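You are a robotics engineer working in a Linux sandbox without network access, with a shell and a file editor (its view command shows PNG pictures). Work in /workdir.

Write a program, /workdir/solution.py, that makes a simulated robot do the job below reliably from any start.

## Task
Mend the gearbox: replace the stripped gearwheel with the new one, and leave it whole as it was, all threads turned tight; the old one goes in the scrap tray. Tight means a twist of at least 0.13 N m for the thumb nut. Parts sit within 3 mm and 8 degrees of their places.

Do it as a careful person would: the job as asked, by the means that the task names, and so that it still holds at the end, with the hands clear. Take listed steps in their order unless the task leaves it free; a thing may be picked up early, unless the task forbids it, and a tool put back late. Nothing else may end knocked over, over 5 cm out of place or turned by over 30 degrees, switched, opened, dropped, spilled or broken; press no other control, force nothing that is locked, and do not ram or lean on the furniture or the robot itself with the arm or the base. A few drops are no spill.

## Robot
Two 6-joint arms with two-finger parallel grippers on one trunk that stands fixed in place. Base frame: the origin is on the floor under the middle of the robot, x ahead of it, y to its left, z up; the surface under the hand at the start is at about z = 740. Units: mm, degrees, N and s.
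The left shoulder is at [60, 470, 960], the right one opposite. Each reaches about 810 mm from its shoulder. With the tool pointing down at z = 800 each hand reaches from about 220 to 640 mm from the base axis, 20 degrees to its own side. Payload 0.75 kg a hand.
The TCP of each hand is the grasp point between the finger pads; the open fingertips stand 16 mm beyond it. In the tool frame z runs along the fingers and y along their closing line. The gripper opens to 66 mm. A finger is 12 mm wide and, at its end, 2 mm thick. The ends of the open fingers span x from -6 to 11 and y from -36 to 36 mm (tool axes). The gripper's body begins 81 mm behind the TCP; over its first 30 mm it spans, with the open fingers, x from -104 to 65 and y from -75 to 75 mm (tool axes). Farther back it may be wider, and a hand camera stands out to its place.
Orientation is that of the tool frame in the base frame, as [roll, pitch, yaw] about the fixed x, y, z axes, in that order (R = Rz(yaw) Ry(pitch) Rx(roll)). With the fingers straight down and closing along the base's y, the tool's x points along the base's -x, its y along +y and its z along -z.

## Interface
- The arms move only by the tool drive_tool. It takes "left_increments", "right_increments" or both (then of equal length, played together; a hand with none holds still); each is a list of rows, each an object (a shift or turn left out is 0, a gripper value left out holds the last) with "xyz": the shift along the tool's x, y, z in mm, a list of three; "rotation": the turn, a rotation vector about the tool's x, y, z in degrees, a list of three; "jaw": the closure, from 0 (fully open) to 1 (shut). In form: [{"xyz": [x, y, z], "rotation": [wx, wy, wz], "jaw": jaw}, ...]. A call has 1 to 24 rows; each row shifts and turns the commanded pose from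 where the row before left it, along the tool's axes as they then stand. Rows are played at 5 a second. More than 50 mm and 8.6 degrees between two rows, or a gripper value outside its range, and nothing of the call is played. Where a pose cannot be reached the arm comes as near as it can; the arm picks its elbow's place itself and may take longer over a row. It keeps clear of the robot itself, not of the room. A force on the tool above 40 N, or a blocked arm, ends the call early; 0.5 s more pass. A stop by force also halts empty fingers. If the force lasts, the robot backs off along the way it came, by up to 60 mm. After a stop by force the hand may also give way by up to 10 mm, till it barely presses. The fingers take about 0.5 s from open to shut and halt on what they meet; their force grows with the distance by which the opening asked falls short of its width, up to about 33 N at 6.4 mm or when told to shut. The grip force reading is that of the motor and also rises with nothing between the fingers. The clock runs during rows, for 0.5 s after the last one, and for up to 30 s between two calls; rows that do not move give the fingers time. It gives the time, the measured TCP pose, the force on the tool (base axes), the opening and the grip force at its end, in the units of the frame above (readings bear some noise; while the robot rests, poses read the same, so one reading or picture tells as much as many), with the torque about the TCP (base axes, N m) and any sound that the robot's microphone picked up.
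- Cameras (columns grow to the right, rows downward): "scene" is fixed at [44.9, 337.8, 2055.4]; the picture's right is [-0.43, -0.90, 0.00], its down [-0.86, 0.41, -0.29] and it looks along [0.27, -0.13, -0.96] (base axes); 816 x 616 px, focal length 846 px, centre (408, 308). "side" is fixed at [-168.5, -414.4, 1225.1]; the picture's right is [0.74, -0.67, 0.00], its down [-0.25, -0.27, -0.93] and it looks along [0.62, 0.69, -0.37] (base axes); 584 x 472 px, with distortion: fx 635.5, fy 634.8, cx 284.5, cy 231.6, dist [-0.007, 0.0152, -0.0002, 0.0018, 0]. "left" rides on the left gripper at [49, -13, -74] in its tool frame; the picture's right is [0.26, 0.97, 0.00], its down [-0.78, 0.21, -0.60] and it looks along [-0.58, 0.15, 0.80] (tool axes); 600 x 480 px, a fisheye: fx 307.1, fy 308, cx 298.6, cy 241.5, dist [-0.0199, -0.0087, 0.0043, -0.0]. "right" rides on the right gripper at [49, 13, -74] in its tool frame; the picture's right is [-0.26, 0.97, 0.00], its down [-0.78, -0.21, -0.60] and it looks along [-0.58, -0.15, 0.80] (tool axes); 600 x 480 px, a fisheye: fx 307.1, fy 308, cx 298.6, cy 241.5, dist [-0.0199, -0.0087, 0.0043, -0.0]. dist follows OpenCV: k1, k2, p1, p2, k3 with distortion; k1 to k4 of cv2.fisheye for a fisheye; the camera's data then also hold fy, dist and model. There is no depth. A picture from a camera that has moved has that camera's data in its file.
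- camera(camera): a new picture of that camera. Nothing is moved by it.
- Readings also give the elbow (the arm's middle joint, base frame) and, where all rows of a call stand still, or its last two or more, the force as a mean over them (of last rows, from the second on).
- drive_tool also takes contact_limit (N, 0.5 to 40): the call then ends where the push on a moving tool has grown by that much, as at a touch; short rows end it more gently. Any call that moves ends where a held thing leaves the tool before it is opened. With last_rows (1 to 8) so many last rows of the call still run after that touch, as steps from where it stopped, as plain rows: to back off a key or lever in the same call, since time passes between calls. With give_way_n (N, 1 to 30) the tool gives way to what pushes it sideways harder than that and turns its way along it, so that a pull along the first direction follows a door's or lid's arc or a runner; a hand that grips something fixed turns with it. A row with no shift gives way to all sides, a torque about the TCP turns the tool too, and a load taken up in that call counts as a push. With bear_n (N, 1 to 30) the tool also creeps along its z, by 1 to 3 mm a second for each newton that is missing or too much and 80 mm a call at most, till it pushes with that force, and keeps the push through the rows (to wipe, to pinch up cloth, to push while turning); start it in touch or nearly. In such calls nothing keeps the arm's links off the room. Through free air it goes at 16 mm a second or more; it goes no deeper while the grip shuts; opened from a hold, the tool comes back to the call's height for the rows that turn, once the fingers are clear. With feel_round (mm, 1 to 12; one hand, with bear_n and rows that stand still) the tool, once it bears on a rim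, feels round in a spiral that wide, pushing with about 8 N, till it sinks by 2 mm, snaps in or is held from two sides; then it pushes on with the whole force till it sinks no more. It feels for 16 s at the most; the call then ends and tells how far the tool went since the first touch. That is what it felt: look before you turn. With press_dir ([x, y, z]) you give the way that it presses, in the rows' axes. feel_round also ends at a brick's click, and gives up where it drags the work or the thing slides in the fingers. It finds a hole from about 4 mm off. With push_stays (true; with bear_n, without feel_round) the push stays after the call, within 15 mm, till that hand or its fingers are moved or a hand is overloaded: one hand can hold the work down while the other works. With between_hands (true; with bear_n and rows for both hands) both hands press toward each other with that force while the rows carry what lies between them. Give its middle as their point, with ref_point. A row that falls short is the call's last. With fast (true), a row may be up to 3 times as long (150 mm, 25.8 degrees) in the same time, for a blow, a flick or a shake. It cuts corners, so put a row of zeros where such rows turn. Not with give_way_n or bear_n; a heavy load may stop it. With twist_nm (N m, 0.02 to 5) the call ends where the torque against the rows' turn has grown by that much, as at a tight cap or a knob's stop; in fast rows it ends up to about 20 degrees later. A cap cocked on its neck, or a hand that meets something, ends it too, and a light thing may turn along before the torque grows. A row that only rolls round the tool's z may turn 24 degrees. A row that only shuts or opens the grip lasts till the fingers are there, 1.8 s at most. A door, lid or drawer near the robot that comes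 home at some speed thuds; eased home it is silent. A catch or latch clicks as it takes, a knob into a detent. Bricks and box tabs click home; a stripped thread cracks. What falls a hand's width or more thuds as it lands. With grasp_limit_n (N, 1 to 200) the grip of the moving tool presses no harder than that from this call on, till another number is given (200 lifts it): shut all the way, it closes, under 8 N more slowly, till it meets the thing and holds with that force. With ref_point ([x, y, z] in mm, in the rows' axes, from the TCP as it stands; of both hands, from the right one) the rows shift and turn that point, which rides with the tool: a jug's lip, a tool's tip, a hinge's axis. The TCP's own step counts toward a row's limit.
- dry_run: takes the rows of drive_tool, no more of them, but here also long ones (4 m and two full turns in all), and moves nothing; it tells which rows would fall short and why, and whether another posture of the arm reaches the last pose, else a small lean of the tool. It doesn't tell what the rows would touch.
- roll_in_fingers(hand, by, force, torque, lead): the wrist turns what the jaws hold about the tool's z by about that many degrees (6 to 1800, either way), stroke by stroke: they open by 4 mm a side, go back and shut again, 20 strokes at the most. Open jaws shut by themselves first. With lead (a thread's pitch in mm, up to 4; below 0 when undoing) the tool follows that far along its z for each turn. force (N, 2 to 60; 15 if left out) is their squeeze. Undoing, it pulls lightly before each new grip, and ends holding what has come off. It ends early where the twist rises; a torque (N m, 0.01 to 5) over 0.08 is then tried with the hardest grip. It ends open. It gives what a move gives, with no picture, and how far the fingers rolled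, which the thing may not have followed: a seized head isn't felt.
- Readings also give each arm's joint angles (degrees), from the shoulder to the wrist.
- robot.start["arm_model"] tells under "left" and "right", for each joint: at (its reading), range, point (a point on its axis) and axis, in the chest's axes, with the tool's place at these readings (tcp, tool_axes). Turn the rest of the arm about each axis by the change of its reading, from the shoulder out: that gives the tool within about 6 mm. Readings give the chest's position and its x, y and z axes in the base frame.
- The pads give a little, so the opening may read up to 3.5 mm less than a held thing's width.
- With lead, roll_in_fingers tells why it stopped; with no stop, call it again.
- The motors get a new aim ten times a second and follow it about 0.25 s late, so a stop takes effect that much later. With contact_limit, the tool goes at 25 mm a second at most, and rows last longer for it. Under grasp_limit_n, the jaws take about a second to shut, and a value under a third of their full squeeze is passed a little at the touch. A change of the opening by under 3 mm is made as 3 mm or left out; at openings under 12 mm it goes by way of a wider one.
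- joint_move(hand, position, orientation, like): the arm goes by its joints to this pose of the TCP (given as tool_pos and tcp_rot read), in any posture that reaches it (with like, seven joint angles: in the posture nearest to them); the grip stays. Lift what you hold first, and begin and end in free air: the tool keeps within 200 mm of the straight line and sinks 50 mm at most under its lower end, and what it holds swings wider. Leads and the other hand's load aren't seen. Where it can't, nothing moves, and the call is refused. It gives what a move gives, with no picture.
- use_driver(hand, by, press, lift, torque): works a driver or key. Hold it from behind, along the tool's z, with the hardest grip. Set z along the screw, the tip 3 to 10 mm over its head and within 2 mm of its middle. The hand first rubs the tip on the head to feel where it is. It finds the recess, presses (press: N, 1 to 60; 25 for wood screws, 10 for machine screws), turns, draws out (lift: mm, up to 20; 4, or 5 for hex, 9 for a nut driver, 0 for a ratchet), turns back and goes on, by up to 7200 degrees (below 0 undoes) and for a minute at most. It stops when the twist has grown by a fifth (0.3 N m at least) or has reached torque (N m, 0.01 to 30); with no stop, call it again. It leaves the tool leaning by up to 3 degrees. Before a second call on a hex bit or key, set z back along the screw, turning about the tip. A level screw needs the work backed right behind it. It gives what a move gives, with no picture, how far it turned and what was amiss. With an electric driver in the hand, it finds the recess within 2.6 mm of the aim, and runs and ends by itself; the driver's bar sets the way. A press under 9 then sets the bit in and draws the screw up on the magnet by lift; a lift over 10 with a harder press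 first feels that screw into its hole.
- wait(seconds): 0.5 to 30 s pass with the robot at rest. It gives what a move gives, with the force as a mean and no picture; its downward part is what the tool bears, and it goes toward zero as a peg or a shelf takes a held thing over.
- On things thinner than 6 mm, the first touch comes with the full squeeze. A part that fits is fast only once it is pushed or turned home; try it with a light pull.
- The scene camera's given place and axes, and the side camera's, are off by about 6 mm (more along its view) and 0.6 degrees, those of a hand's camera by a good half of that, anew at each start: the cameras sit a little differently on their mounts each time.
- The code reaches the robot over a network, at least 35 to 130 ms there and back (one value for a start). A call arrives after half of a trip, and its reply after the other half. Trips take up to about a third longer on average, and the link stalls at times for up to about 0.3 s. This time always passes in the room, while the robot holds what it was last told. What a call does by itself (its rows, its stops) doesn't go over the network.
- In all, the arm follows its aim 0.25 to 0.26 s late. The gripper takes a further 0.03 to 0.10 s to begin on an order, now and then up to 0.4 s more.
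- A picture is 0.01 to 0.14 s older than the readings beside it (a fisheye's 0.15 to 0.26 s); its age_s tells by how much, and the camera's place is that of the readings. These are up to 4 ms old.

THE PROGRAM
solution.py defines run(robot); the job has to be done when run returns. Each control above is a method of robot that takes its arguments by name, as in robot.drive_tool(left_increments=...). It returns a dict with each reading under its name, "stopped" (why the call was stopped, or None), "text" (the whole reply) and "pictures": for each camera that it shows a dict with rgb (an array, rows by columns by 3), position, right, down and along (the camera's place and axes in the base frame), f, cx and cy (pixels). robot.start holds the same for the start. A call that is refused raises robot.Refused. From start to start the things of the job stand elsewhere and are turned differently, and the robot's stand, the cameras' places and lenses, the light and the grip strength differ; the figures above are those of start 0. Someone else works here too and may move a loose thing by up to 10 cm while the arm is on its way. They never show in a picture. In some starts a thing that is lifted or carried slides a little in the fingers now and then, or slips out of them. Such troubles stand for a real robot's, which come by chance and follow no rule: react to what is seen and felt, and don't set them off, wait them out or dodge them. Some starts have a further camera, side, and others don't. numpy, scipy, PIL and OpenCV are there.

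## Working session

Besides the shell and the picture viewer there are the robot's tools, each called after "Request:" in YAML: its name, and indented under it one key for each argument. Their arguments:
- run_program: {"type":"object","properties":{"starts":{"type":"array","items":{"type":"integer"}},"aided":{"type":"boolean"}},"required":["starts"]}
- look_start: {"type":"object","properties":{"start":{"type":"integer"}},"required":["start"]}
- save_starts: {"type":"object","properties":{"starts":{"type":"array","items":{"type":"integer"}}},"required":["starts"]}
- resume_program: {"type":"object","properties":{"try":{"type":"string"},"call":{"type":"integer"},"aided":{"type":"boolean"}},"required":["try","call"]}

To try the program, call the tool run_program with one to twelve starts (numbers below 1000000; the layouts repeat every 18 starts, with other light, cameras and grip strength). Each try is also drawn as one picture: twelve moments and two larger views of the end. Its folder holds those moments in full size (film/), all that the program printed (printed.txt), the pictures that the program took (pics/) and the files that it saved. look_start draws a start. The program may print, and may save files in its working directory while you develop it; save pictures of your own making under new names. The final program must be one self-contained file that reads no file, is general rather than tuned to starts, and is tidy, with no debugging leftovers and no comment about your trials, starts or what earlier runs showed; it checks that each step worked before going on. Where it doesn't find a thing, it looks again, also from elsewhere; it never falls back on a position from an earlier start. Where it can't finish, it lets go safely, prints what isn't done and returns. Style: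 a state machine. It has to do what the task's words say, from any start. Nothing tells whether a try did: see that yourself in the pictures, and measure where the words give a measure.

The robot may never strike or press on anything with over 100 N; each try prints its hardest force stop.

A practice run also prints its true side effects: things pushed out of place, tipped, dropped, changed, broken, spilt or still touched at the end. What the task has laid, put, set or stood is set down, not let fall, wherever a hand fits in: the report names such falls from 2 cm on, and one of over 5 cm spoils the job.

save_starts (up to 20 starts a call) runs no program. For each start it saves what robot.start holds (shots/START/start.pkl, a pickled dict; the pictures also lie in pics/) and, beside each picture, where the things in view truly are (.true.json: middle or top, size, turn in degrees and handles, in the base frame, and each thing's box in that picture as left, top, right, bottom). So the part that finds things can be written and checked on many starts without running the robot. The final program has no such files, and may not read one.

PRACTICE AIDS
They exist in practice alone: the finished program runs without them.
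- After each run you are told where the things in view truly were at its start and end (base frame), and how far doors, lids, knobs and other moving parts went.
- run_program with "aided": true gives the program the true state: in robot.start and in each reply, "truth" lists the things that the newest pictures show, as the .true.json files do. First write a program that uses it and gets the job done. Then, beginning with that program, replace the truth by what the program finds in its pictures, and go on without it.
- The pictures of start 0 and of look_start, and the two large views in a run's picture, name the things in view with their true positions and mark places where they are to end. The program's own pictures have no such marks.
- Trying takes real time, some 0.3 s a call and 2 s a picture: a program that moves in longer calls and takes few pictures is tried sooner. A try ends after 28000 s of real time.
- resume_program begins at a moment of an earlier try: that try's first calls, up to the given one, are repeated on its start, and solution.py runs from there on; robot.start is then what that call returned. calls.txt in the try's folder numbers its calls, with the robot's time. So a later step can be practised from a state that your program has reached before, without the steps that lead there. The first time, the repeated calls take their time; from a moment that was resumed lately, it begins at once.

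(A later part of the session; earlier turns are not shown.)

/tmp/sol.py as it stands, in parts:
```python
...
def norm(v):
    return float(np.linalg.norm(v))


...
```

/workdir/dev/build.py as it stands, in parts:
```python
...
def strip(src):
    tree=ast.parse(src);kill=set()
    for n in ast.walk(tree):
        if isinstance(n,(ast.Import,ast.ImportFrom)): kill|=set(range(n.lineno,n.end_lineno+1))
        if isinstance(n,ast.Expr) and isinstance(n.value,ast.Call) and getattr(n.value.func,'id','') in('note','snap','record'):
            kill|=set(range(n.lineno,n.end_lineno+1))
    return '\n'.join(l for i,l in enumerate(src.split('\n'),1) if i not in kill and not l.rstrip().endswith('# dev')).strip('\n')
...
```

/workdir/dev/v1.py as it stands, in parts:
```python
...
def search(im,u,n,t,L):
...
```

Request:
run_program:
  starts: [0,1,2,3,4,5,6,7,8,9,10,11]
  aided: true

```text
start 0: the program ran to its end; ended at 1095 s after 692 calls; force stops 0; side effects: none; picture: runs/036_start0/film.png
truly, at the start (base frame, mm): gearbox bed middle [357.0, 122.0, 799.0], turned -65.0 degrees; idler gear middle [350.0, 137.0, 809.0], turned -65.0 degrees; gearwheel middle [414.0, 327.0, 757.0], turned 135.0 degrees; bearing bar middle [357.0, 122.0, 831.0], turned -65.0 degrees; thumb nut middle [330.0, 178.0, 843.0], turned -65.0 degrees; thumb nut middle [383.0, 66.0, 843.0], turned -65.0 degrees; stripped gearwheel middle [364.0, 106.0, 817.0], turned -65.0 degrees; scrap top [445.0, -42.0, 753.0], turned 149.0 degrees; scrap tray middle [445.0, -42.0, 760.0], turned 149.0 degrees; gearbox work board middle [388.0, 107.0, 744.0], turned -81.0 degrees; blue club t-shirt middle [514.0, -415.0, 775.0], its own corners (two of the hem, then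 the upper outer ends) [[539.0, -474.0, 741.0], [491.0, -424.0, 741.0], [525.0, -309.0, 741.0], [553.0, -390.0, 741.0]], the middle of its top edge [536.0, -399.0, 817.0], 17% lying open
truly, at the end (base frame, mm): gearbox bed middle [356.0, 127.0, 799.0], turned -69.0 degrees; idler gear middle [350.0, 142.0, 809.0], turned -69.0 degrees; gearwheel middle [363.0, 111.0, 817.0], turned -133.0 degrees; bearing bar middle [356.0, 127.0, 831.0], turned -69.0 degrees; thumb nut middle [334.0, 185.0, 843.0], turned -135.0 degrees; thumb nut middle [379.0, 69.0, 843.0], turned -17.0 degrees; stripped gearwheel middle [439.0, -33.0, 761.0], turned -68.0 degrees; scrap top [445.0, -42.0, 753.0], turned 149.0 degrees; blue club t-shirt middle [514.0, -415.0, 775.0], its own corners (two of the hem, then the upper outer ends) [[539.0, -474.0, 741.0], [491.0, -424.0, 741.0], [525.0, -309.0, 741.0], [553.0, -390.0, 741.0]], the middle of its top edge [536.0, -399.0, 817.0], 17% lying open; gearbox work board middle [389.0, 107.0, 744.0], turned -81.0 degrees
!! 154 None ['heard: thud']
While taking the thumb nuts off: dropped on purpose.
While fitting the new gearwheel: dropped on purpose.
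While fitting the new gearwheel: the new gearwheel sits askew in the fingers.
While fitting the new gearwheel: dropped on purpose.
The gearbox is mended, and the stripped gearwheel lies in the scrap tray.

start 1: the program ran to its end; ended at 1189 s after 779 calls; force stops 0; side effects: none; picture: runs/036_start1/film.png
truly, at the start (base frame, mm): gearbox bed middle [343.0, 23.0, 799.0], turned -62.0 degrees; idler gear middle [335.0, 38.0, 809.0], turned -62.0 degrees; gearwheel middle [495.0, 170.0, 753.0], turned -170.0 degrees; bearing bar middle [343.0, 23.0, 831.0], turned -62.0 degrees; thumb nut middle [314.0, 78.0, 843.0], turned -62.0 degrees; thumb nut middle [372.0, -32.0, 843.0], turned -62.0 degrees; stripped gearwheel middle [351.0, 8.0, 817.0], turned -62.0 degrees; scrap top [419.0, -137.0, 753.0], turned -113.0 degrees; scrap tray middle [419.0, -137.0, 760.0], turned -113.0 degrees; gearbox work board middle [389.0, 4.0, 744.0], turned -78.0 degrees; gearbox leaflet middle [719.0, -9.0, 873.0], turned -91.0 degrees
truly, at the end (base frame, mm): gearbox bed middle [344.0, 26.0, 799.0], turned -62.0 degrees; idler gear middle [336.0, 40.0, 809.0], turned -62.0 degrees; gearwheel middle [352.0, 11.0, 817.0], turned -55.0 degrees; bearing bar middle [344.0, 26.0, 831.0], turned -62.0 degrees; thumb nut middle [315.0, 80.0, 843.0], turned -156.0 degrees; thumb nut middle [373.0, -29.0, 843.0], turned -20.0 degrees; stripped gearwheel middle [420.0, -137.0, 761.0], turned -127.0 degrees; scrap top [420.0, -138.0, 753.0], turned -113.0 degrees; blue club t-shirt middle [514.0, -465.0, 775.0], its own corners (two of the hem, then the upper outer ends) [[538.0, -525.0, 741.0], [491.0, -474.0, 741.0], [525.0, -359.0, 741.0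], [553.0, -440.0, 741.0]], the middle of its top edge [536.0, -449.0, 817.0], 17% lying open; scrap tray middle [420.0, -138.0, 760.0], turned -113.0 degrees
!! 129 None ['heard: thud']
While taking the thumb nuts off: dropped on purpose.
!! 214 None ['heard: thud']
While taking the thumb nuts off: dropped on purpose.
!! 237 None ['heard: thud']
While taking the thumb nuts off: dropped on purpose.
While fitting the new gearwheel: the new gearwheel sits askew in the fingers.
The gearbox is mended, and the stripped gearwheel lies in the scrap tray.

start 2: the program ran to its end; ended at 867 s after 563 calls; force stops 0; side effects: none; picture: runs/036_start2/film.png
truly, at the start (base frame, mm): gearbox bed middle [351.0, 24.0, 799.0], turned -75.0 degrees; idler gear middle [346.0, 41.0, 809.0], turned -75.0 degrees; gearwheel middle [490.0, 141.0, 757.0], turned -158.0 degrees; bearing bar middle [351.0, 24.0, 831.0], turned -75.0 degrees; thumb nut middle [334.0, 84.0, 843.0], turned -75.0 degrees; thumb nut middle [367.0, -35.0, 843.0], turned -75.0 degrees; stripped gearwheel middle [355.0, 8.0, 817.0], turned -75.0 degrees; scrap top [417.0, -156.0, 753.0], turned -91.0 degrees; scrap tray middle [417.0, -156.0, 760.0], turned -91.0 degrees; gearbox work board middle [381.0, 13.0, 744.0], turned -91.0 degrees
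truly, at the end (base frame, mm): gearbox bed middle [327.0, 64.0, 799.0], turned -76.0 degrees; idler gear middle [323.0, 80.0, 809.0], turned -76.0 degrees; gearwheel middle [331.0, 47.0, 817.0], turned -134.0 degrees; bearing bar middle [327.0, 64.0, 831.0], turned -76.0 degrees; thumb nut middle [415.0, 306.0, 747.0], turned -81.0 degrees; thumb nut middle [342.0, 4.0, 849.0], turned -114.0 degrees; stripped gearwheel middle [415.0, -157.0, 761.0], turned -112.0 degrees; scrap top [417.0, -156.0, 753.0], turned -91.0 degrees; blue club t-shirt middle [464.0, -465.0, 775.0], its own corners (two of the hem, then the upper outer ends) [[488.0, -525.0, 741.0], [441.0, -474.0, 741.0], [475.0, -359.0, 741.0], [503.0, -440.0, 741.0]], the middle of its top edge [486.0, -449.0, 817.0], 17% lying open; scrap tray middle [417.0, -156.0, 760.0], turned -91.0 degrees; tape measure middle [650.0, 554.0, 773.0], turned -115.0 degrees
While taking the thumb nuts off: dropped on purpose.
While putting the stripped gearwheel in the scrap tray: dropped on purpose.
While screwing the thumb nuts tight: dropped on purpose.
While screwing the thumb nuts tight: the right thumb nut cannot be found.
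While screwing the thumb nuts tight: the right thumb nut cannot be found.
While screwing the thumb nuts tight: the right thumb nut cannot be found.
While screwing the thumb nuts tight: the right thumb nut cannot be found.
While screwing the thumb nuts tight: the right thumb nut cannot be found.
While screwing the thumb nuts tight: the right thumb nut cannot be found.
While screwing the thumb nuts tight: the right thumb nut cannot be found.
Not done: screwing the thumb nuts tight; checking the mended gearbox; putting the gearbox back.

start 3: the program ran to its end; ended at 920 s after 595 calls; force stops 0; side effects: none; picture: runs/036_start3/film.png
truly, at the start (base frame, mm): gearbox bed middle [337.0, 58.0, 799.0], turned -82.0 degrees; idler gear middle [335.0, 75.0, 809.0], turned -82.0 degrees; gearwheel middle [460.0, 145.0, 757.0], turned 149.0 degrees; bearing bar middle [337.0, 58.0, 831.0], turned -82.0 degrees; thumb nut middle [329.0, 120.0, 843.0], turned -82.0 degrees; thumb nut middle [346.0, -3.0, 843.0], turned -82.0 degrees; stripped gearwheel middle [340.0, 42.0, 817.0], turned -82.0 degrees; scrap top [417.0, -159.0, 753.0], turned 156.0 degrees; scrap tray middle [417.0, -159.0, 760.0], turned 156.0 degrees; gearbox work board middle [391.0, -10.0, 744.0], turned -82.0 degrees; gearbox leaflet middle [702.0, 39.0, 873.0], turned -95.0 degrees
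truly, at the end (base frame, mm): gearbox bed middle [335.0, 61.0, 799.0], turned -82.0 degrees; idler gear middle [333.0, 77.0, 809.0], turned -82.0 degrees; gearwheel middle [338.0, 44.0, 817.0], turned 154.0 degrees; bearing bar middle [335.0, 61.0, 831.0], turned -82.0 degrees; thumb nut middle [327.0, 122.0, 843.0], turned -144.0 degrees; thumb nut middle [344.0, -1.0, 843.0], turned -166.0 degrees; stripped gearwheel middle [420.0, -159.0, 761.0], turned -119.0 degrees; scrap top [418.0, -159.0, 753.0], turned 156.0 degrees; blue club t-shirt middle [464.0, -465.0, 775.0], its own corners (two of the hem, then the upper outer ends) [[488.0, -525.0, 741.0], [441.0, -474.0, 741.0], [475.0, -359.0, 741.0], [503.0, -440.0, 741.0]], the middle of its top edge [486.0, -449.0, 817.0], 17% lying open; scrap tray middle [418.0, -159.0, 760.0], turned 156.0 degrees; tape measure middle [650.0, 554.0, 773.0], turned -115.0 degrees
While taking the thumb nuts off: dropped on purpose.
While screwing the thumb nuts tight: the left thumb nut sits askew in the fingers.
!! 453 None ['heard: thud']
While screwing the thumb nuts tight: dropped on purpose.
The gearbox is mended, and the stripped gearwheel lies in the scrap tray.

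start 4: the program ran to its end; ended at 994 s after 644 calls; force stops 0; side effects: none; picture: runs/036_start4/film.png
truly, at the start (base frame, mm): gearbox bed middle [390.0, 69.0, 799.0], turned -71.0 degrees; idler gear middle [385.0, 85.0, 809.0], turned -71.0 degrees; gearwheel middle [512.0, 254.0, 757.0], turned -129.0 degrees; bearing bar middle [390.0, 69.0, 831.0], turned -71.0 degrees; thumb nut middle [371.0, 128.0, 843.0], turned -71.0 degrees; thumb nut middle [410.0, 10.0, 843.0], turned -71.0 degrees; stripped gearwheel middle [396.0, 53.0, 817.0], turned -71.0 degrees; scrap top [479.0, -106.0, 753.0], turned -83.0 degrees; scrap tray middle [479.0, -106.0, 760.0], turned -83.0 degrees; gearbox work board middle [419.0, 56.0, 744.0], turned -83.0 degrees
truly, at the end (base frame, mm): gearbox bed middle [387.0, 72.0, 799.0], turned -72.0 degrees; idler gear middle [381.0, 88.0, 809.0], turned -72.0 degrees; gearwheel middle [392.0, 56.0, 817.0], turned -107.0 degrees; bearing bar middle [386.0, 72.0, 831.0], turned -72.0 degrees; thumb nut middle [367.0, 131.0, 843.0], turned -172.0 degrees; thumb nut middle [406.0, 13.0, 843.0], turned -84.0 degrees; stripped gearwheel middle [477.0, -108.0, 761.0], turned -124.0 degrees; scrap top [482.0, -108.0, 753.0], turned -83.0 degrees; blue club t-shirt middle [564.0, -465.0, 775.0], its own corners (two of the hem, then the upper outer ends) [[588.0, -525.0, 741.0], [541.0, -474.0, 741.0], [575.0, -359.0, 741.0], [603.0, -440.0, 741.0]], the middle of its top edge [586.0, -449.0, 817.0], 17% lying open
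While fitting the bearing bar: the bearing bar is not where it was.
The gearbox is mended, and the stripped gearwheel lies in the scrap tray.

start 5: the program ran to its end; ended at 1112 s after 692 calls; force stops 0; side effects: none; picture: runs/036_start5/film.png
truly, at the start (base frame, mm): gearbox bed middle [422.0, 58.0, 799.0], turned -128.0 degrees; idler gear middle [433.0, 71.0, 809.0], turned -128.0 degrees; gearwheel middle [489.0, 256.0, 757.0], turned -156.0 degrees; bearing bar middle [422.0, 58.0, 831.0], turned -128.0 degrees; thumb nut middle [460.0, 107.0, 843.0], turned -128.0 degrees; thumb nut middle [385.0, 9.0, 843.0], turned -128.0 degrees; stripped gearwheel middle [412.0, 44.0, 817.0], turned -128.0 degrees; scrap top [472.0, -118.0, 753.0], turned -108.0 degrees; gearbox work board middle [402.0, 26.0, 744.0], turned -90.0 degrees; scrap tray middle [472.0, -118.0, 760.0], turned -108.0 degrees; gearbox leaflet middle [653.0, 168.0, 873.0], turned -90.0 degrees
truly, at the end (base frame, mm): gearbox bed middle [418.0, 62.0, 799.0], turned -127.0 degrees; idler gear middle [428.0, 75.0, 809.0], turned -127.0 degrees; gearwheel middle [408.0, 48.0, 817.0], turned 27.0 degrees; bearing bar middle [418.0, 62.0, 831.0], turned -127.0 degrees; thumb nut middle [456.0, 111.0, 843.0], turned 97.0 degrees; thumb nut middle [380.0, 12.0, 843.0], turned 41.0 degrees; stripped gearwheel middle [472.0, -113.0, 761.0], turned 170.0 degrees; scrap top [473.0, -118.0, 753.0], turned -108.0 degrees; blue club t-shirt middle [464.0, -465.0, 775.0], its own corners (two of the hem, then the upper outer ends) [[489.0, -525.0, 741.0], [441.0, -474.0, 741.0], [475.0, -359.0, 741.0], [503.0, -440.0, 741.0]], the middle of its top edge [486.0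, -449.0, 817.0], 17% lying open; tape measure middle [650.0, 554.0, 773.0], turned -115.0 degrees
While fitting the new gearwheel: dropped on purpose.
!! 471 stopped in row 2 (left hand): the held thing left the tool; the commanded pose is now the measured one []
While screwing the thumb nuts tight: the left arm was stopped: stopped in row 2 (left hand): the held thing left the tool; the commanded pose is now the measured one.
The gearbox is mended, and the stripped gearwheel lies in the scrap tray.

start 6: the program ran to its end; ended at 642 s after 393 calls; force stops 0; side effects: gb stripped was dropped, not set down; picture: runs/036_start6/film.png
truly, at the start (base frame, mm): gearbox bed middle [466.0, 35.0, 799.0], turned -96.0 degrees; idler gear middle [467.0, 52.0, 809.0], turned -96.0 degrees; gearwheel middle [356.0, 112.0, 757.0], turned -20.0 degrees; bearing bar middle [466.0, 35.0, 831.0], turned -96.0 degrees; thumb nut middle [472.0, 97.0, 843.0], turned -96.0 degrees; thumb nut middle [459.0, -26.0, 843.0], turned -96.0 degrees; stripped gearwheel middle [464.0, 18.0, 817.0], turned -96.0 degrees; scrap top [442.0, -119.0, 753.0], turned -114.0 degrees; scrap tray middle [442.0, -119.0, 760.0], turned -114.0 degrees; gearbox work board middle [426.0, 32.0, 744.0], turned -98.0 degrees
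truly, at the end (base frame, mm): gearbox bed middle [407.0, 78.0, 799.0], turned -127.0 degrees; idler gear middle [417.0, 91.0, 809.0], turned -127.0 degrees; gearwheel middle [499.0, 430.0, 748.0], turned 40.0 degrees; bearing bar middle [368.0, 393.0, 745.0], turned -13.0 degrees; thumb nut middle [458.0, 313.0, 747.0], turned -130.0 degrees; thumb nut middle [435.0, 489.0, 747.0], turned -86.0 degrees; stripped gearwheel middle [464.0, -106.0, 761.0], turned 64.0 degrees; scrap top [443.0, -118.0, 753.0], turned -114.0 degrees; blue club t-shirt middle [564.0, -465.0, 775.0], its own corners (two of the hem, then the upper outer ends) [[588.0, -525.0, 741.0], [541.0, -474.0, 741.0], [575.0, -359.0, 741.0], [603.0, -440.0, 741.0]], the middle of its top edge [586.0, -449.0, 817.0], 17% lying open; scrap tray middle [443.0, -118.0, 760.0], turned -114.0 degrees
!! 195 None ['heard: thud']
While taking the thumb nuts off: dropped on purpose.
!! 238 stopped in row 4 (left hand): the held thing left the tool; the commanded pose is now the measured one []
While taking the bearing bar off: the left arm was stopped: stopped in row 4 (left hand): the held thing left the tool; the commanded pose is now the measured one.
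!! 297 None ['heard: thud']
While putting the stripped gearwheel in the scrap tray: dropped on purpose.
While putting the stripped gearwheel in the scrap tray: the stripped gearwheel is not where it was.
While putting the stripped gearwheel in the scrap tray: the stripped gearwheel is not where it was.
While putting the stripped gearwheel in the scrap tray: the stripped gearwheel is not where it was.
While putting the stripped gearwheel in the scrap tray: the stripped gearwheel is not where it was.
While putting the stripped gearwheel in the scrap tray: the stripped gearwheel is not where it was.
While putting the stripped gearwheel in the scrap tray: the stripped gearwheel is not where it was.
While putting the stripped gearwheel in the scrap tray: the stripped gearwheel is not where it was.
Not done: putting the stripped gearwheel in the scrap tray; fitting the new gearwheel; fitting the bearing bar; screwing the thumb nuts tight; checking the mended gearbox; putting the gearbox back.

start 7: the program ran to its end; ended at 667 s after 429 calls; force stops 0; side effects: none; picture: runs/036_start7/film.png
truly, at the start (base frame, mm): gearbox bed middle [347.0, 99.0, 799.0], turned -55.0 degrees; idler gear middle [337.0, 112.0, 809.0], turned -55.0 degrees; gearwheel middle [501.0, 230.0, 757.0], turned -21.0 degrees; bearing bar middle [347.0, 99.0, 831.0], turned -55.0 degrees; thumb nut middle [311.0, 149.0, 843.0], turned -55.0 degrees; thumb nut middle [383.0, 48.0, 843.0], turned -55.0 degrees; stripped gearwheel middle [357.0, 85.0, 817.0], turned -55.0 degrees; scrap top [341.0, -84.0, 753.0], turned 92.0 degrees; scrap tray middle [341.0, -84.0, 760.0], turned 92.0 degrees; gearbox work board middle [352.0, 70.0, 744.0], turned -101.0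 degrees; gearbox leaflet middle [696.0, 15.0, 873.0], turned -96.0 degrees
truly, at the end (base frame, mm): gearbox bed middle [348.0, 100.0, 799.0], turned -53.0 degrees; idler gear middle [338.0, 114.0, 809.0], turned -53.0 degrees; gearwheel middle [207.0, 342.0, 765.0], turned 175.0 degrees; bearing bar middle [372.0, 420.0, 745.0], turned -8.0 degrees; thumb nut middle [463.0, 342.0, 747.0], turned -118.0 degrees; thumb nut middle [491.0, 406.0, 747.0], turned -124.0 degrees; stripped gearwheel middle [504.0, 473.0, 748.0], turned 95.0 degrees; scrap top [340.0, -85.0, 753.0], turned 92.0 degrees; blue club t-shirt middle [464.0, -465.0, 775.0], its own corners (two of the hem, then the upper outer ends) [[488.0, -525.0, 741.0], [441.0, -474.0, 741.0], [475.0, -359.0, 741.0], [503.0, -440.0, 741.0]], the middle of its top edge [486.0, -449.0, 817.0], 17% lying open; tape measure middle [650.0, 554.0, 773.0], turned -115.0 degrees
While putting the stripped gearwheel in the scrap tray: dropped on purpose.
While fitting the new gearwheel: dropped on purpose.
While fitting the new gearwheel: the new gearwheel sits askew in the fingers.
While fitting the new gearwheel: the new gearwheel cannot be found.
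While fitting the new gearwheel: the new gearwheel cannot be found.
While fitting the new gearwheel: the new gearwheel cannot be found.
While fitting the new gearwheel: the new gearwheel cannot be found.
While fitting the new gearwheel: the new gearwheel cannot be found.
While fitting the new gearwheel: the new gearwheel cannot be found.
Not done: fitting the new gearwheel; fitting the bearing bar; screwing the thumb nuts tight; checking the mended gearbox; putting the gearbox back.

start 8: the program ran to its end; ended at 902 s after 530 calls; force stops 0; side effects: none; picture: runs/036_start8/film.png
truly, at the start (base frame, mm): gearbox bed middle [427.0, 67.0, 799.0], turned -89.0 degrees; idler gear middle [427.0, 84.0, 809.0], turned -89.0 degrees; gearwheel middle [412.0, 219.0, 757.0], turned -49.0 degrees; bearing bar middle [427.0, 67.0, 831.0], turned -89.0 degrees; thumb nut middle [426.0, 129.0, 843.0], turned -89.0 degrees; thumb nut middle [429.0, 5.0, 843.0], turned -89.0 degrees; stripped gearwheel middle [428.0, 50.0, 817.0], turned -89.0 degrees; scrap top [472.0, -93.0, 753.0], turned 166.0 degrees; gearbox work board middle [430.0, 40.0, 744.0], turned -92.0 degrees; scrap tray middle [472.0, -93.0, 760.0], turned 166.0 degrees
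truly, at the end (base frame, mm): gearbox bed middle [383.0, 92.0, 799.0], turned -85.0 degrees; idler gear middle [382.0, 109.0, 809.0], turned -86.0 degrees; gearwheel middle [385.0, 76.0, 817.0], turned 116.0 degrees; bearing bar middle [383.0, 93.0, 831.0], turned -85.0 degrees; thumb nut middle [435.0, 334.0, 747.0], turned -77.0 degrees; thumb nut middle [388.0, 31.0, 843.0], turned 131.0 degrees; stripped gearwheel middle [473.0, -94.0, 761.0], turned -87.0 degrees; scrap top [469.0, -92.0, 753.0], turned 166.0 degrees; blue club t-shirt middle [514.0, -415.0, 775.0], its own corners (two of the hem, then the upper outer ends) [[538.0, -475.0, 741.0], [491.0, -424.0, 741.0], [525.0, -309.0, 741.0], [553.0, -390.0, 741.0]], the middle of its top edge [536.0, -399.0, 817.0], 17% lying open
While taking the thumb nuts off: dropped on purpose.
!! 142 stopped in row 10 (left hand): the held thing left the tool; the commanded pose is now the measured one []
While taking the thumb nuts off: the left arm was stopped: stopped in row 10 (left hand): the held thing left the tool; the commanded pose is now the measured one.
While taking the bearing bar off: dropped on purpose.
!! 389 None ['heard: thud']
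While screwing the thumb nuts tight: dropped on purpose.
While screwing the thumb nuts tight: the right thumb nut is not on its stud.
While screwing the thumb nuts tight: the right thumb nut is not on its stud.
While screwing the thumb nuts tight: the right thumb nut is not on its stud.
While screwing the thumb nuts tight: the right thumb nut is not on its stud.
While screwing the thumb nuts tight: the right thumb nut is not on its stud.
While screwing the thumb nuts tight: the right thumb nut is not on its stud.
While screwing the thumb nuts tight: the right thumb nut is not on its stud.
Not done: screwing the thumb nuts tight; checking the mended gearbox; putting the gearbox back.

start 9: the program ran to its end; ended at 600 s after 347 calls; force stops 0; side effects: gb stripped was dropped, not set down; picture: runs/036_start9/film.png
truly, at the start (base frame, mm): gearbox bed middle [402.0, 69.0, 799.0], turned -81.0 degrees; idler gear middle [400.0, 86.0, 809.0], turned -81.0 degrees; gearwheel middle [550.0, 230.0, 757.0], turned 35.0 degrees; bearing bar middle [402.0, 69.0, 831.0], turned -81.0 degrees; thumb nut middle [393.0, 130.0, 843.0], turned -81.0 degrees; thumb nut middle [411.0, 8.0, 843.0], turned -81.0 degrees; stripped gearwheel middle [405.0, 52.0, 817.0], turned -81.0 degrees; scrap top [457.0, -85.0, 753.0], turned -96.0 degrees; scrap tray middle [457.0, -85.0, 760.0], turned -96.0 degrees; gearbox work board middle [434.0, 86.0, 744.0], turned -96.0 degrees; blue club t-shirt middle [514.0, -415.0, 775.0], its own corners (two of the hem, then the upper outer ends) [[538.0, -475.0, 741.0], [491.0, -424.0, 741.0], [525.0, -309.0, 741.0], [553.0, -390.0, 741.0]], the middle of its top edge [536.0, -399.0, 817.0], 17% lying open
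truly, at the end (base frame, mm): gearbox bed middle [378.0, 86.0, 799.0], turned -91.0 degrees; idler gear middle [379.0, 103.0, 809.0], turned -91.0 degrees; gearwheel middle [550.0, 229.0, 757.0], turned 35.0 degrees; bearing bar middle [374.0, 438.0, 745.0], turned -5.0 degrees; thumb nut middle [507.0, 426.0, 747.0], turned -72.0 degrees; thumb nut middle [487.0, 368.0, 747.0], turned -103.0 degrees; stripped gearwheel middle [400.0, -18.0, 763.0], turned 94.0 degrees; scrap top [457.0, -87.0, 753.0], turned -95.0 degrees; blue club t-shirt middle [514.0, -415.0, 775.0], its own corners (two of the hem, then the upper outer ends) [[538.0, -475.0, 741.0], [491.0, -424.0, 741.0], [525.0, -309.0, 741.0], [553.0, -390.0, 741.0]], the middle of its top edge [536.0, -399.0, 817.0], 17% lying open
While taking the bearing bar off: dropped on purpose.
While putting the stripped gearwheel in the scrap tray: dropped on purpose.
While putting the stripped gearwheel in the scrap tray: the stripped gearwheel is not where it was.
While putting the stripped gearwheel in the scrap tray: the stripped gearwheel is not where it was.
While putting the stripped gearwheel in the scrap tray: the stripped gearwheel is not where it was.
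While putting the stripped gearwheel in the scrap tray: the stripped gearwheel is not where it was.
While putting the stripped gearwheel in the scrap tray: the stripped gearwheel is not where it was.
While putting the stripped gearwheel in the scrap tray: the stripped gearwheel is not where it was.
While putting the stripped gearwheel in the scrap tray: the stripped gearwheel is not where it was.
Not done: putting the stripped gearwheel in the scrap tray; fitting the new gearwheel; fitting the bearing bar; screwing the thumb nuts tight; checking the mended gearbox; putting the gearbox back.

start 10: the program ran to its end; ended at 1011 s after 661 calls; force stops 0; side effects: none; picture: runs/036_start10/film.png
truly, at the start (base frame, mm): gearbox bed middle [412.0, 80.0, 799.0], turned -68.0 degrees; idler gear middle [406.0, 96.0, 809.0], turned -68.0 degrees; gearwheel middle [543.0, 60.0, 757.0], turned -173.0 degrees; bearing bar middle [412.0, 80.0, 831.0], turned -68.0 degrees; thumb nut middle [389.0, 138.0, 843.0], turned -68.0 degrees; thumb nut middle [435.0, 23.0, 843.0], turned -68.0 degrees; stripped gearwheel middle [419.0, 65.0, 817.0], turned -68.0 degrees; scrap top [448.0, -94.0, 753.0], turned 33.0 degrees; scrap tray middle [448.0, -94.0, 760.0], turned 33.0 degrees; gearbox work board middle [431.0, 47.0, 744.0], turned -95.0 degrees; blue club t-shirt middle [514.0, -415.0, 775.0], its own corners (two of the hem, then the upper outer ends) [[538.0, -475.0, 741.0], [491.0, -424.0, 741.0], [525.0, -309.0, 741.0], [553.0, -390.0, 741.0]], the middle of its top edge [536.0, -399.0, 817.0], 17% lying open; gearbox leaflet middle [765.0, 44.0, 873.0], turned -86.0 degrees
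truly, at the end (base frame, mm): gearbox bed middle [371.0, 92.0, 799.0], turned -91.0 degrees; idler gear middle [371.0, 109.0, 809.0], turned -91.0 degrees; gearwheel middle [371.0, 75.0, 817.0], turned 174.0 degrees; bearing bar middle [371.0, 92.0, 831.0], turned -91.0 degrees; thumb nut middle [365.0, 141.0, 849.0], turned 129.0 degrees; thumb nut middle [370.0, 30.0, 843.0], turned -175.0 degrees; stripped gearwheel middle [445.0, -101.0, 761.0], turned -121.0 degrees; scrap top [448.0, -94.0, 753.0], turned 33.0 degrees; blue club t-shirt middle [514.0, -415.0, 775.0], its own corners (two of the hem, then the upper outer ends) [[538.0, -475.0, 741.0], [491.0, -424.0, 741.0], [525.0, -309.0, 741.0], [553.0, -390.0, 741.0]], the middle of its top edge [536.0, -399.0, 817.0], 17% lying open
While taking the thumb nuts off: dropped on purpose.
!! 154 None ['heard: thud']
While taking the thumb nuts off: dropped on purpose.
While taking the thumb nuts off: dropped on purpose.
While screwing the thumb nuts tight: the left thumb nut does not sit in its place.
While screwing the thumb nuts tight: the left thumb nut is not where it was.
While screwing the thumb nuts tight: the left thumb nut is not where it was.
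While screwing the thumb nuts tight: the left thumb nut cannot be found.
While screwing the thumb nuts tight: the left thumb nut cannot be found.
While screwing the thumb nuts tight: the left thumb nut cannot be found.
While screwing the thumb nuts tight: the left thumb nut cannot be found.
While screwing the thumb nuts tight: the left thumb nut cannot be found.
Not done: screwing the thumb nuts tight; checking the mended gearbox; putting the gearbox back.

start 11: the program ran to its end; ended at 320 s after 205 calls; force stops 0; side effects: none; picture: runs/036_start11/film.png
truly, at the start (base frame, mm): gearbox bed middle [407.0, 74.0, 799.0], turned -104.0 degrees; idler gear middle [411.0, 91.0, 809.0], turned -104.0 degrees; gearwheel middle [510.0, 122.0, 757.0], turned -79.0 degrees; bearing bar middle [406.0, 74.0, 831.0], turned -104.0 degrees; thumb nut middle [422.0, 134.0, 843.0], turned -104.0 degrees; thumb nut middle [391.0, 14.0, 843.0], turned -104.0 degrees; stripped gearwheel middle [402.0, 58.0, 817.0], turned -104.0 degrees; scrap top [459.0, -111.0, 753.0], turned -93.0 degrees; scrap tray middle [459.0, -111.0, 760.0], turned -93.0 degrees; gearbox work board middle [428.0, 59.0, 744.0], turned -93.0 degrees; blue club t-shirt middle [514.0, -415.0, 775.0], its own corners (two of the hem, then the upper outer ends) [[538.0, -475.0, 741.0], [491.0, -424.0, 741.0], [525.0, -309.0, 741.0], [553.0, -390.0, 741.0]], the middle of its top edge [536.0, -399.0, 817.0], 17% lying open
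truly, at the end (base frame, mm): gearbox bed middle [386.0, 82.0, 799.0], turned -103.0 degrees; idler gear middle [390.0, 98.0, 809.0], turned -103.0 degrees; gearwheel middle [510.0, 122.0, 757.0], turned -79.0 degrees; bearing bar middle [386.0, 82.0, 831.0], turned -103.0 degrees; thumb nut middle [451.0, 295.0, 753.0], turned 30.0 degrees; thumb nut middle [372.0, 21.0, 843.0], turned -103.0 degrees; stripped gearwheel middle [382.0, 65.0, 817.0], turned -103.0 degrees; scrap top [459.0, -111.0, 753.0], turned -93.0 degrees; blue club t-shirt middle [514.0, -415.0, 775.0], its own corners (two of the hem, then the upper outer ends) [[538.0, -475.0, 741.0], [491.0, -424.0, 741.0], [525.0, -309.0, 741.0], [553.0, -390.0, 741.0]], the middle of its top edge [536.0, -399.0, 817.0], 17% lying open
!! 106 None ['heard: thud']
While taking the thumb nuts off: dropped on purpose.
While taking the thumb nuts off: the left thumb nut is not where it was.
While taking the thumb nuts off: the left thumb nut is not where it was.
While taking the thumb nuts off: the left thumb nut is not where it was.
While taking the thumb nuts off: the left thumb nut is not where it was.
While taking the thumb nuts off: the left thumb nut is not where it was.
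While taking the thumb nuts off: the left thumb nut is not where it was.
While taking the thumb nuts off: the left thumb nut is not where it was.
Not done: taking the thumb nuts off; taking the bearing bar off; putting the stripped gearwheel in the scrap tray; fitting the new gearwheel; fitting the bearing bar; screwing the thumb nuts tight; checking the mended gearbox; putting the gearbox back.
```

```bash
cd /workdir/runs; grep -H "DROP\|LOST" 036*/log.txt | sed 's/np.float64//g; s/gearbox bed/bed/; s/\.0//g; s/thumb nut/nut/g' | cut -c5-330; cat ../dev/view.py
```

```text
start0/log.txt:DROP right nut from [516.15 319.65 880.71] [('bed', [356, 122, 799], 0), ('gearwheel', [414, 327, 757], 0), ('bearing bar', [356, 122, 831], 0), ('nut', [473, 410, 747], 0), ('nut', [528, 317, 747], 0), ('stripped gearwheel', [364, 106, 817], 0)]
start0/log.txt:   LOST right nut [516.15 319.65 880.71]
start0/log.txt:DROP new gearwheel from [355.87 109.95 832.65] [('bed', [357, 122, 799], 0), ('gearwheel', [475, 89, 757], 0), ('bearing bar', [356, 480, 745], 0), ('nut', [473, 410, 747], 0), ('nut', [528, 317, 747], 0), ('stripped gearwheel', [439, -33, 761], 0)]
start0/log.txt:   LOST new gearwheel [355.87 109.95 832.65]
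start0/log.txt:DROP new gearwheel from [5261 468.55 749.61] [('bed', [357, 122, 799], 0), ('gearwheel', [537, 464, 748], 0), ('bearing bar', [356, 480, 745], 0), ('nut', [473, 410, 747], 0), ('nut', [528, 317, 747], 0), ('stripped gearwheel', [439, -33, 761], 0)]
start0/log.txt:   LOST new gearwheel [5261 468.55 749.61]
start1/log.txt:DROP left nut from [445.76 286.18 879.72] [('bed', [332, 63, 799], 0), ('gearwheel', [496, 410, 748], 0), ('bearing bar', [332, 63, 831], 0), ('nut', [443, 286, 747], 0), ('nut', [361, 8, 843], 0), ('stripped gearwheel', [340, 48, 817], 0)]
start1/log.txt:   LOST left nut [445.76 286.18 879.72]
start1/log.txt:DROP right nut from [316.7  231.23 879.63] [('bed', [332, 63, 799], 0), ('gearwheel', [496, 410, 748], 0), ('bearing bar', [332, 63, 831], 0), ('nut', [450, 310, 747], 0), ('nut', [313, 217, 756], 0), ('stripped gearwheel', [340, 48, 817], 0)]
start1/log.txt:   LOST right nut [316.7  231.23 879.63]
start1/log.txt:DROP right nut from [297.14 299.36 881.  ] [('bed', [332, 63, 799], 0), ('gearwheel', [496, 410, 748], 0), ('bearing bar', [332, 63, 831], 0), ('nut', [450, 310, 747], 0), ('nut', [295, 285, 747], 0), ('stripped gearwheel', [340, 48, 817], 0)]
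start1/log.txt:   LOST right nut [297.14 299.36 881.  ]
start10/log.txt:DROP left nut from [441.57 3287 774.81] [('bed', [375, 93, 799], 0), ('gearwheel', [499, 417, 748], 0), ('bearing bar', [375, 93, 831], 0), ('nut', [468, 308, 747], 180), ('nut', [376, 31, 843], 0), ('stripped gearwheel', [375, 76, 817], 0)]
start10/log.txt:   LOST left nut [441.57 3287 774.81]
start10/log.txt:DROP left nut from [440.34 326.9  875.57] [('bed', [375, 93, 799], 0), ('gearwheel', [499, 417, 748], 0), ('bearing bar', [375, 93, 831], 0), ('nut', [434, 332, 747], 180), ('nut', [376, 31, 843], 0), ('stripped gearwheel', [375, 76, 817], 0)]
start10/log.txt:   LOST left nut [440.34 326.9  875.57]
start10/log.txt:DROP left nut from [438.7  3283 773.31] [('bed', [375, 93, 799], 0), ('gearwheel', [499, 417, 748], 0), ('bearing bar', [375, 93, 831], 0), ('nut', [444, 319, 747], 180), ('nut', [376, 31, 843], 0), ('stripped gearwheel', [375, 76, 817], 0)]
start10/log.txt:   LOST left nut [438.7  3283 773.31]
start11/log.txt:DROP left nut from [501.73 326.76 878.61] [('bed', [386, 82, 799], 0), ('gearwheel', [510, 122, 757], 0), ('bearing bar', [386, 82, 831], 0), ('nut', [451, 295, 753], 147), ('nut', [372, 21, 843], 0), ('stripped gearwheel', [382, 65, 817], 0)]
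start11/log.txt:   LOST left nut [501.73 326.76 878.61]
start2/log.txt:DROP left nut from [4214 309.33 749.74] [('bed', [330, 64, 799], 0), ('gearwheel', [490, 141, 757], 0), ('bearing bar', [330, 64, 831], 0), ('nut', [420, 302, 747], 0), ('nut', [345, 4, 843], 0), ('stripped gearwheel', [334, 48, 817], 0)]
start2/log.txt:   LOST left nut [4214 309.33 749.74]
start2/log.txt:DROP stripped gearwheel from [330.8   46.34 819.7 ] [('bed', [327, 64, 799], 0), ('gearwheel', [490, 141, 757], 0), ('bearing bar', [367, 414, 745], 0), ('nut', [415, 306, 747], 0), ('nut', [299, 315, 747], 0), ('stripped gearwheel', [331, 47, 818], 0)]
start2/log.txt:   LOST stripped gearwheel [330.8   46.34 819.7 ]
start2/log.txt:DROP right nut from [345.36   9.41 853.52] [('bed', [327, 64, 799], 0), ('gearwheel', [331, 47, 817], 0), ('bearing bar', [327, 64, 831], 0), ('nut', [415, 306, 747], 0), ('nut', [342, 4, 849], 0), ('stripped gearwheel', [415, -157, 761], 0)]
start2/log.txt:   LOST right nut [345.36   9.41 853.52]
start3/log.txt:DROP right nut from [307.47 319.54 749.41] [('bed', [324, 67, 799], 0), ('gearwheel', [460, 145, 757], 0), ('bearing bar', [324, 67, 831], 0), ('nut', [379, 306, 747], 0), ('nut', [294, 318, 747], 0), ('stripped gearwheel', [326, 50, 817], 0)]
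start3/log.txt:   LOST right nut [307.47 319.54 749.41]
start3/log.txt:DROP left nut from [412.24 316.37 875.16] [('bed', [317, 66, 799], 0), ('gearwheel', [319, 50, 817], 0), ('bearing bar', [317, 67, 831], 0), ('nut', [407, 315, 747], 0), ('nut', [321, 4, 843], 0), ('stripped gearwheel', [420, -158, 761], 0)]
start3/log.txt:   LOST left nut [412.24 316.37 875.16]
start4/log.txt:DROP right nut from [446.97 331.73 736.49] [('bed', [363, 96, 799], 0), ('gearwheel', [512, 254, 757], 0), ('bearing bar', [363, 96, 831], 0), ('nut', [318, 333, 747], 0), ('nut', [448, 348, 747], 0), ('stripped gearwheel', [368, 80, 817], 0)]
start4/log.txt:DROP bearing bar from [351.79  80.86 832.99] [('bed', [363, 96, 799], 0), ('gearwheel', [368, 79, 817], 0), ('bearing bar', [363, 96, 831], 0), ('nut', [318, 333, 747], 0), ('nut', [448, 348, 747], 0), ('stripped gearwheel', [476, -107, 761], 0)]
start4/log.txt:DROP right nut from [367.54  232 844.82] [('bed', [363, 96, 799], 0), ('gearwheel', [368, 79, 817], 0), ('bearing bar', [363, 96, 831], 0), ('nut', [318, 333, 747], 0), ('nut', [380, 36, 849], 0), ('stripped gearwheel', [476, -108, 761], 0)]
start5/log.txt:DROP new gearwheel from [395.13  58.4  878.68] [('bed', [409, 70, 799], 0), ('gearwheel', [336, 73, 762], 13), ('bearing bar', [362, 406, 745], 0), ('nut', [468, 340, 747], 0), ('nut', [483, 414, 747], 0), ('stripped gearwheel', [471, -113, 761], 0)]
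start5/log.txt:   LOST new gearwheel [395.13  58.4  878.68]
start5/log.txt:DROP left nut from [444.85 113.25 844.88] [('bed', [400, 69, 799], 0), ('gearwheel', [388, 58, 817], 0), ('bearing bar', [401, 69, 831], 0), ('nut', [445, 112, 849], 0), ('nut', [355, 27, 843], 0), ('stripped gearwheel', [472, -113, 761], 0)]
start6/log.txt:DROP right nut from [435.92 487.79 8784] [('bed', [407, 78, 799], 0), ('gearwheel', [499, 430, 748], 0), ('bearing bar', [407, 77, 831], 0), ('nut', [458, 313, 747], 0), ('nut', [435, 489, 747], 0), ('stripped gearwheel', [397, 64, 817], 0)]
start6/log.txt:   LOST right nut [435.92 487.79 8784]
start6/log.txt:   LOST bearing bar [406.18  73.94 876.19]
start6/log.txt:DROP stripped gearwheel from [ 439.22 -122.13  893.98] [('bed', [407, 78, 799], 0), ('gearwheel', [499, 430, 748], 0), ('bearing bar', [368, 393, 745], 0), ('nut', [458, 313, 747], 0), ('nut', [435, 489, 747], 0), ('stripped gearwheel', [464, -106, 761], 180)]
start6/log.txt:   LOST stripped gearwheel [ 439.22 -122.13  893.98]
start7/log.txt:DROP stripped gearwheel from [333.71 -69.1  785.85] [('bed', [348, 101, 799], 0), ('gearwheel', [501, 229, 757], 0), ('bearing bar', [372, 420, 745], 0), ('nut', [463, 342, 747], 0), ('nut', [491, 406, 747], 0), ('stripped gearwheel', [335, -76, 761], 0)]
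start7/log.txt:   LOST stripped gearwheel [333.71 -69.1  785.85]
start7/log.txt:DROP new gearwheel from [359.67  91.76 832.97] [('bed', [348, 101, 799], 0), ('gearwheel', [387, 89, 822], 90), ('bearing bar', [372, 420, 745], 0), ('nut', [463, 342, 747], 0), ('nut', [491, 406, 747], 0), ('stripped gearwheel', [332, -75, 761], 0)]
start7/log.txt:   LOST new gearwheel [359.67  91.76 832.97]
start8/log.txt:DROP left nut from [380.19 157.72 857.11] [('bed', [380, 98, 799], 0), ('gearwheel', [493, 436, 748], 0), ('bearing bar', [380, 98, 831], 0), ('nut', [377, 160, 849], 0), ('nut', [382, 37, 843], 0), ('stripped gearwheel', [380, 82, 817], 0)]
start8/log.txt:   LOST left nut [380.19 157.72 857.11]
start8/log.txt:DROP bearing bar from [3645 431.51 882.2 ] [('bed', [384, 93, 799], 0), ('gearwheel', [493, 436, 748], 0), ('bearing bar', [358, 434, 745], 0), ('nut', [435, 334, 747], 0), ('nut', [297, 332, 747], 0), ('stripped gearwheel', [385, 76, 817], 0)]
start8/log.txt:   LOST bearing bar [3645 431.51 882.2 ]
start8/log.txt:DROP right nut from [303.91 330.39 878.32] [('bed', [383, 92, 799], 0), ('gearwheel', [385, 76, 817], 0), ('bearing bar', [383, 93, 831], 0), ('nut', [435, 334, 747], 0), ('nut', [252, 371, 747], 180), ('stripped gearwheel', [473, -94, 761], 0)]
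start8/log.txt:   LOST right nut [303.91 330.39 878.32]
start9/log.txt:DROP bearing bar from [373.31  814 840.5 ] [('bed', [378, 86, 799], 0), ('gearwheel', [550, 229, 757], 0), ('bearing bar', [378, 86, 831], 0), ('nut', [507, 426, 747], 0), ('nut', [487, 368, 747], 0), ('stripped gearwheel', [378, 69, 817], 0)]
start9/log.txt:   LOST bearing bar [373.31  814 840.5 ]
start9/log.txt:DROP stripped gearwheel from [402.21   89 895.61] [('bed', [378, 86, 799], 0), ('gearwheel', [550, 229, 757], 0), ('bearing bar', [374, 438, 745], 0), ('nut', [507, 426, 747], 0), ('nut', [487, 368, 747], 0), ('stripped gearwheel', [400, -18, 763], 151)]
start9/log.txt:   LOST stripped gearwheel [402.21   89 895.61]
from p8_states import *
import glob,sys,pickle
def shot(f):
    d=pickle.load(open(f,'rb'))
    p=Picture(dict(rgb=cv2.imdecode(d['png'],1),f=d['focal'][0],fy=d['focal'][1],cx=d['centre'][0],cy=d['centre'][1],model='fisheye' if d['fisheye'] else '',dist=d['dist'],right=d['pose'][:3,0],down=d['pose'][:3,1],along=d['pose'][:3,2],position=d['pose'][:3,3]))
    if 'mount' in d: mask_fingers(p,d['mount'],d['opening'])
    return p,d
def zoom(p,bodies=(),box=None,w=480,label=''):
    box=box or (0,0,p.width,p.height);k=w/(box[2]-box[0])
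    im=cv2.resize(p.rgb[box[1]:box[3],box[0]:box[2]],None,fx=k,fy=k,interpolation=cv2.INTER_CUBIC)
    for i,(S,M) in enumerate(bodies):
        rows=seen_outline(p,S,M,[b for j,b in enumerate(bodies) if j!=i]);u=outline_pixels(p,rows,M)[0]
        for x in u[p.shows(u)]: cv2.circle(im,tuple(np.round(((x-box[:2]+.5)*k-.5)*8).astype(int)),5,[(0,255,0),(255,0,255),(0,255,255)][i%3],-1,cv2.LINE_AA,3)
    cv2.putText(im,label,(4,16),0,.5,(255,255,255),1);return im
def sheet(ims,n=3,f='/tmp/a.png'):
    h=max(i.shape[0] for i in ims);ims=[np.pad(i,((0,h-i.shape[0]),(0,0),(0,0))) for i in ims];n=min(n,len(ims))
    ims=ims+[ims[0]*0]*(-len(ims)%n)
    cv2.imwrite(f,np.vstack([np.hstack(ims[i:i+n]) for i in range(0,len(ims),n)])[...,::-1])
def files(run): return sorted(glob.glob('/workdir/runs/%s/shots/*.pkl'%(run if '_' in run else run+'*')))
if __name__=='__main__':
    fs=files(sys.argv[1])
    if len(sys.argv)<3:print(' '.join(f.split('/')[-1][:-4] for f in fs))
    else:
        box=eval(sys.argv[3]) if len(sys.argv)>3 else None;ims=[]
        for i in eval(sys.argv[2]):
            f=fs[i-1 if i>0 else i];p,d=shot(f)
            ims.append(zoom(p,[(d['S'],d['M'])]+list(d.get('others',[])) if 'M' in d else (),box,label=f.split('/')[-1][:-4]))
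        sheet(ims)
```

```bash
cd /workdir/runs; for d in 036_start6 031_start1 028_start14 028_start1; do echo $d; grep -B7 -m1 "LOST bearing" $d/log.txt | cut -c1-200; done; echo; grep -B8 -A3 '!! 142' 036_start8/log.txt | cut -c1-200; echo; grep -H "   held" 036*/log.txt | python -c "
import sys,re
import numpy as np
for l in sys.stdin:
    v=np.array([float(x) for x in re.search(r'chg \[([^\]]*)\]',l)[1].split()])
    if np.linalg.norm(v[:3])>3.0: print(l.strip())
" | head -60
```

```text
036_start6
   grasp bearing bar -127.80 0 [-0.3  -0.5  -0.    0.09  0.18  0.15]
   LIFTED bearing bar 33.80 0.87 0.08
   held 0.81 chg [ 0.26  0.58 -0.28  0.49  0.17  0.07] at [ 1.44 -0.05 16.72] 21.10
  !! 238 403.20 stopped in row 4 (left hand): the held thing left the tool; the commanded pose is now the measured one []
TROUBLE the left arm was stopped: stopped in row 4 (left hand): the held thing left the tool; the commanded pose is now the measured one
== RECOVER call 239 clock 403.90
  TRUE [('gearbox bed', [407.0, 78.0, 799.0], -127.0, 0), ('gearwheel', [499.0, 430.0, 748.0], 40.0, 0), ('bearing bar', [407.0, 78.0, 831.0], -127.0, 0), ('thumb nut', [458.0, 313.0, 747.0], -130.0, 
   LOST bearing bar [406.18  73.94 876.19]
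031_start1
   score 0.74
      fix [-0.21  0.26  0.27] box [-1.85  0.77 -0.05] tool [  1.76   0.09 113.7 ]
   grasp bearing bar -61.42 0 [-0.15 -0.41  1.23 -0.03 -0.02  0.07]
  !! 206 378.30 stopped in row 13 (left hand): the held thing left the tool; the commanded pose is now the measured one []
TROUBLE the left arm was stopped: stopped in row 13 (left hand): the held thing left the tool; the commanded pose is now the measured one
== RECOVER call 207 clock 379.10
  TRUE [('gearbox bed', [331.0, 63.0, 799.0], -63.0, 0), ('gearwheel', [436.0, 366.0, 748.0], -84.0, 0), ('bearing bar', [331.0, 62.0, 831.0], -62.0, 0), ('thumb nut', [445.0, 453.0, 747.0], -104.0, 0
   LOST bearing bar [339.18  77.62 861.51]
028_start14
   LIFTED bearing bar -2.41 0.88 [ 2.19  0.48  0.11  0.79 -1.85  0.03]
   held 0.83 chg [ 0.34 -0.05 -0.7   0.91  0.44 -0.14] at [ 1.79 -0.1  17.74] 21.10
parking bearing bar [372.  435.9 740. ] 33.65
  !! 164 303.70 stopped in row 7 (left hand): the held thing left the tool; the commanded pose is now the measured one ['heard: thud']
TROUBLE the left arm was stopped: stopped in row 7 (left hand): the held thing left the tool; the commanded pose is now the measured one
== RECOVER call 165 clock 304.40
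  TRUE [('gearbox bed', [358.0, 112.0, 799.0], -76.0, 0), ('gearwheel', [478.0, 287.0, 757.0], 34.0, 0), ('bearing bar', [370.0, 228.0, 754.0], -49.0, 0), ('thumb nut', [491.0, 431.0, 747.0], -155.0, 
   LOST bearing bar [363.8  267.37 880.02]
028_start1
   LIFTED bearing bar -1.08 0.89 [ 3.32  0.04  0.37 -0.34 -3.76  0.05]
   held 0.84 chg [-0.04 -0.52 -0.39 -0.41  0.62 -0.01] at [ 1.18 -0.09 16.09] 21.30
parking bearing bar [360. 364. 740.] 31.00
  !! 217 397.80 stopped in row 5 (left hand): the held thing left the tool; the commanded pose is now the measured one ['heard: thud']
TROUBLE the left arm was stopped: stopped in row 5 (left hand): the held thing left the tool; the commanded pose is now the measured one
== RECOVER call 218 clock 398.60
  TRUE [('gearbox bed', [333.0, 58.0, 799.0], -64.0, 0), ('gearwheel', [483.0, 403.0, 748.0], -86.0, 0), ('bearing bar', [362.0, 347.0, 745.0], 3.0, 0), ('thumb nut', [428.0, 453.0, 747.0], -111.0, 0)
   LOST bearing bar [360.2  364.   799.93]

== REMOVE_NUTS call 132 clock 233.10
   find box 0.86
      fix [0.26 0.04 0.07] box [-0.45  0.06  0.02] tool [  0.07  -0.27 189.64]
   score 0.81
      fix [-1.19 -0.5  -0.06] box [-0.58 -1.8   0.2 ] tool [-61.81   0.88 137.76]
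   score 0.80
      fix [ 0.49  0.36 -0.04] box [ 0.21  0.89 -0.06] tool [-62.1    0.35 113.19]
   height left thumb nut 6.13 0.78
  !! 142 251.20 stopped in row 10 (left hand): the held thing left the tool; the commanded pose is now the measured one []
TROUBLE the left arm was stopped: stopped in row 10 (left hand): the held thing left the tool; the commanded pose is now the measured one
== RECOVER call 143 clock 252.00
  TRUE [('gearbox bed', [388.0, 92.0, 802.0], -87.0, 5), ('gearwheel', [493.0, 436.0, 748.0], 116.0, 0), ('bearing bar', [391.0, 92.0, 833.0], -87.0, 5), ('thumb nut', [389.0, 154.0, 851.0], 61.0, 5),

036_start1/log.txt:   held 0.73 chg [-0.02 -0.03  3.68 -0.2   0.79 -0.03] at [-0.3  -0.34 22.28] 48.30
036_start1/log.txt:   held 0.74 chg [-0.   -0.05  6.3  -0.33  2.28  0.04] at [ 1.49 -0.34 23.47] 48.30
036_start10/log.txt:   held 0.71 chg [-2.81  0.4   4.13 -0.76  0.9   0.01] at [-0.71  0.25 24.04] 25.40
036_start10/log.txt:   held 0.73 chg [-2.49 -0.28  3.42 -0.62  1.63 -0.02] at [-0.73  0.37 22.99] 25.40
036_start2/log.txt:   held 0.88 chg [-0.32  0.27  3.14 -0.93 -0.94  0.  ] at [ 1.25  0.57 23.16] 25.30
036_start3/log.txt:   held 0.82 chg [-0.3   0.24  3.18 -0.43 -0.19  0.09] at [ 1.69  0.13 19.69] 21.20
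036_start3/log.txt:   held 0.76 chg [ 0.78  0.12  5.69 -0.25 -0.51  0.  ] at [ 1.83  0.07 22.69] 48.10
036_start3/log.txt:   held 0.90 chg [-3.59  0.47  6.01 -0.8  -0.66  0.01] at [-2.22  0.3  26.99] 25.50
036_start3/log.txt:   held 0.83 chg [-3.28  0.66  4.25 -0.27  1.97 -0.  ] at [-2.32  0.23 23.82] 25.30
036_start4/log.txt:   held 0.79 chg [ 0.86 -0.05  4.57  0.25  0.78  0.34] at [ 1.64 -0.07 22.14] 21.30
036_start6/log.txt:   held 0.84 chg [ 0.12 -0.02  4.85  0.09  0.5  -0.09] at [ 1.39 -0.   22.59] 21.10
```

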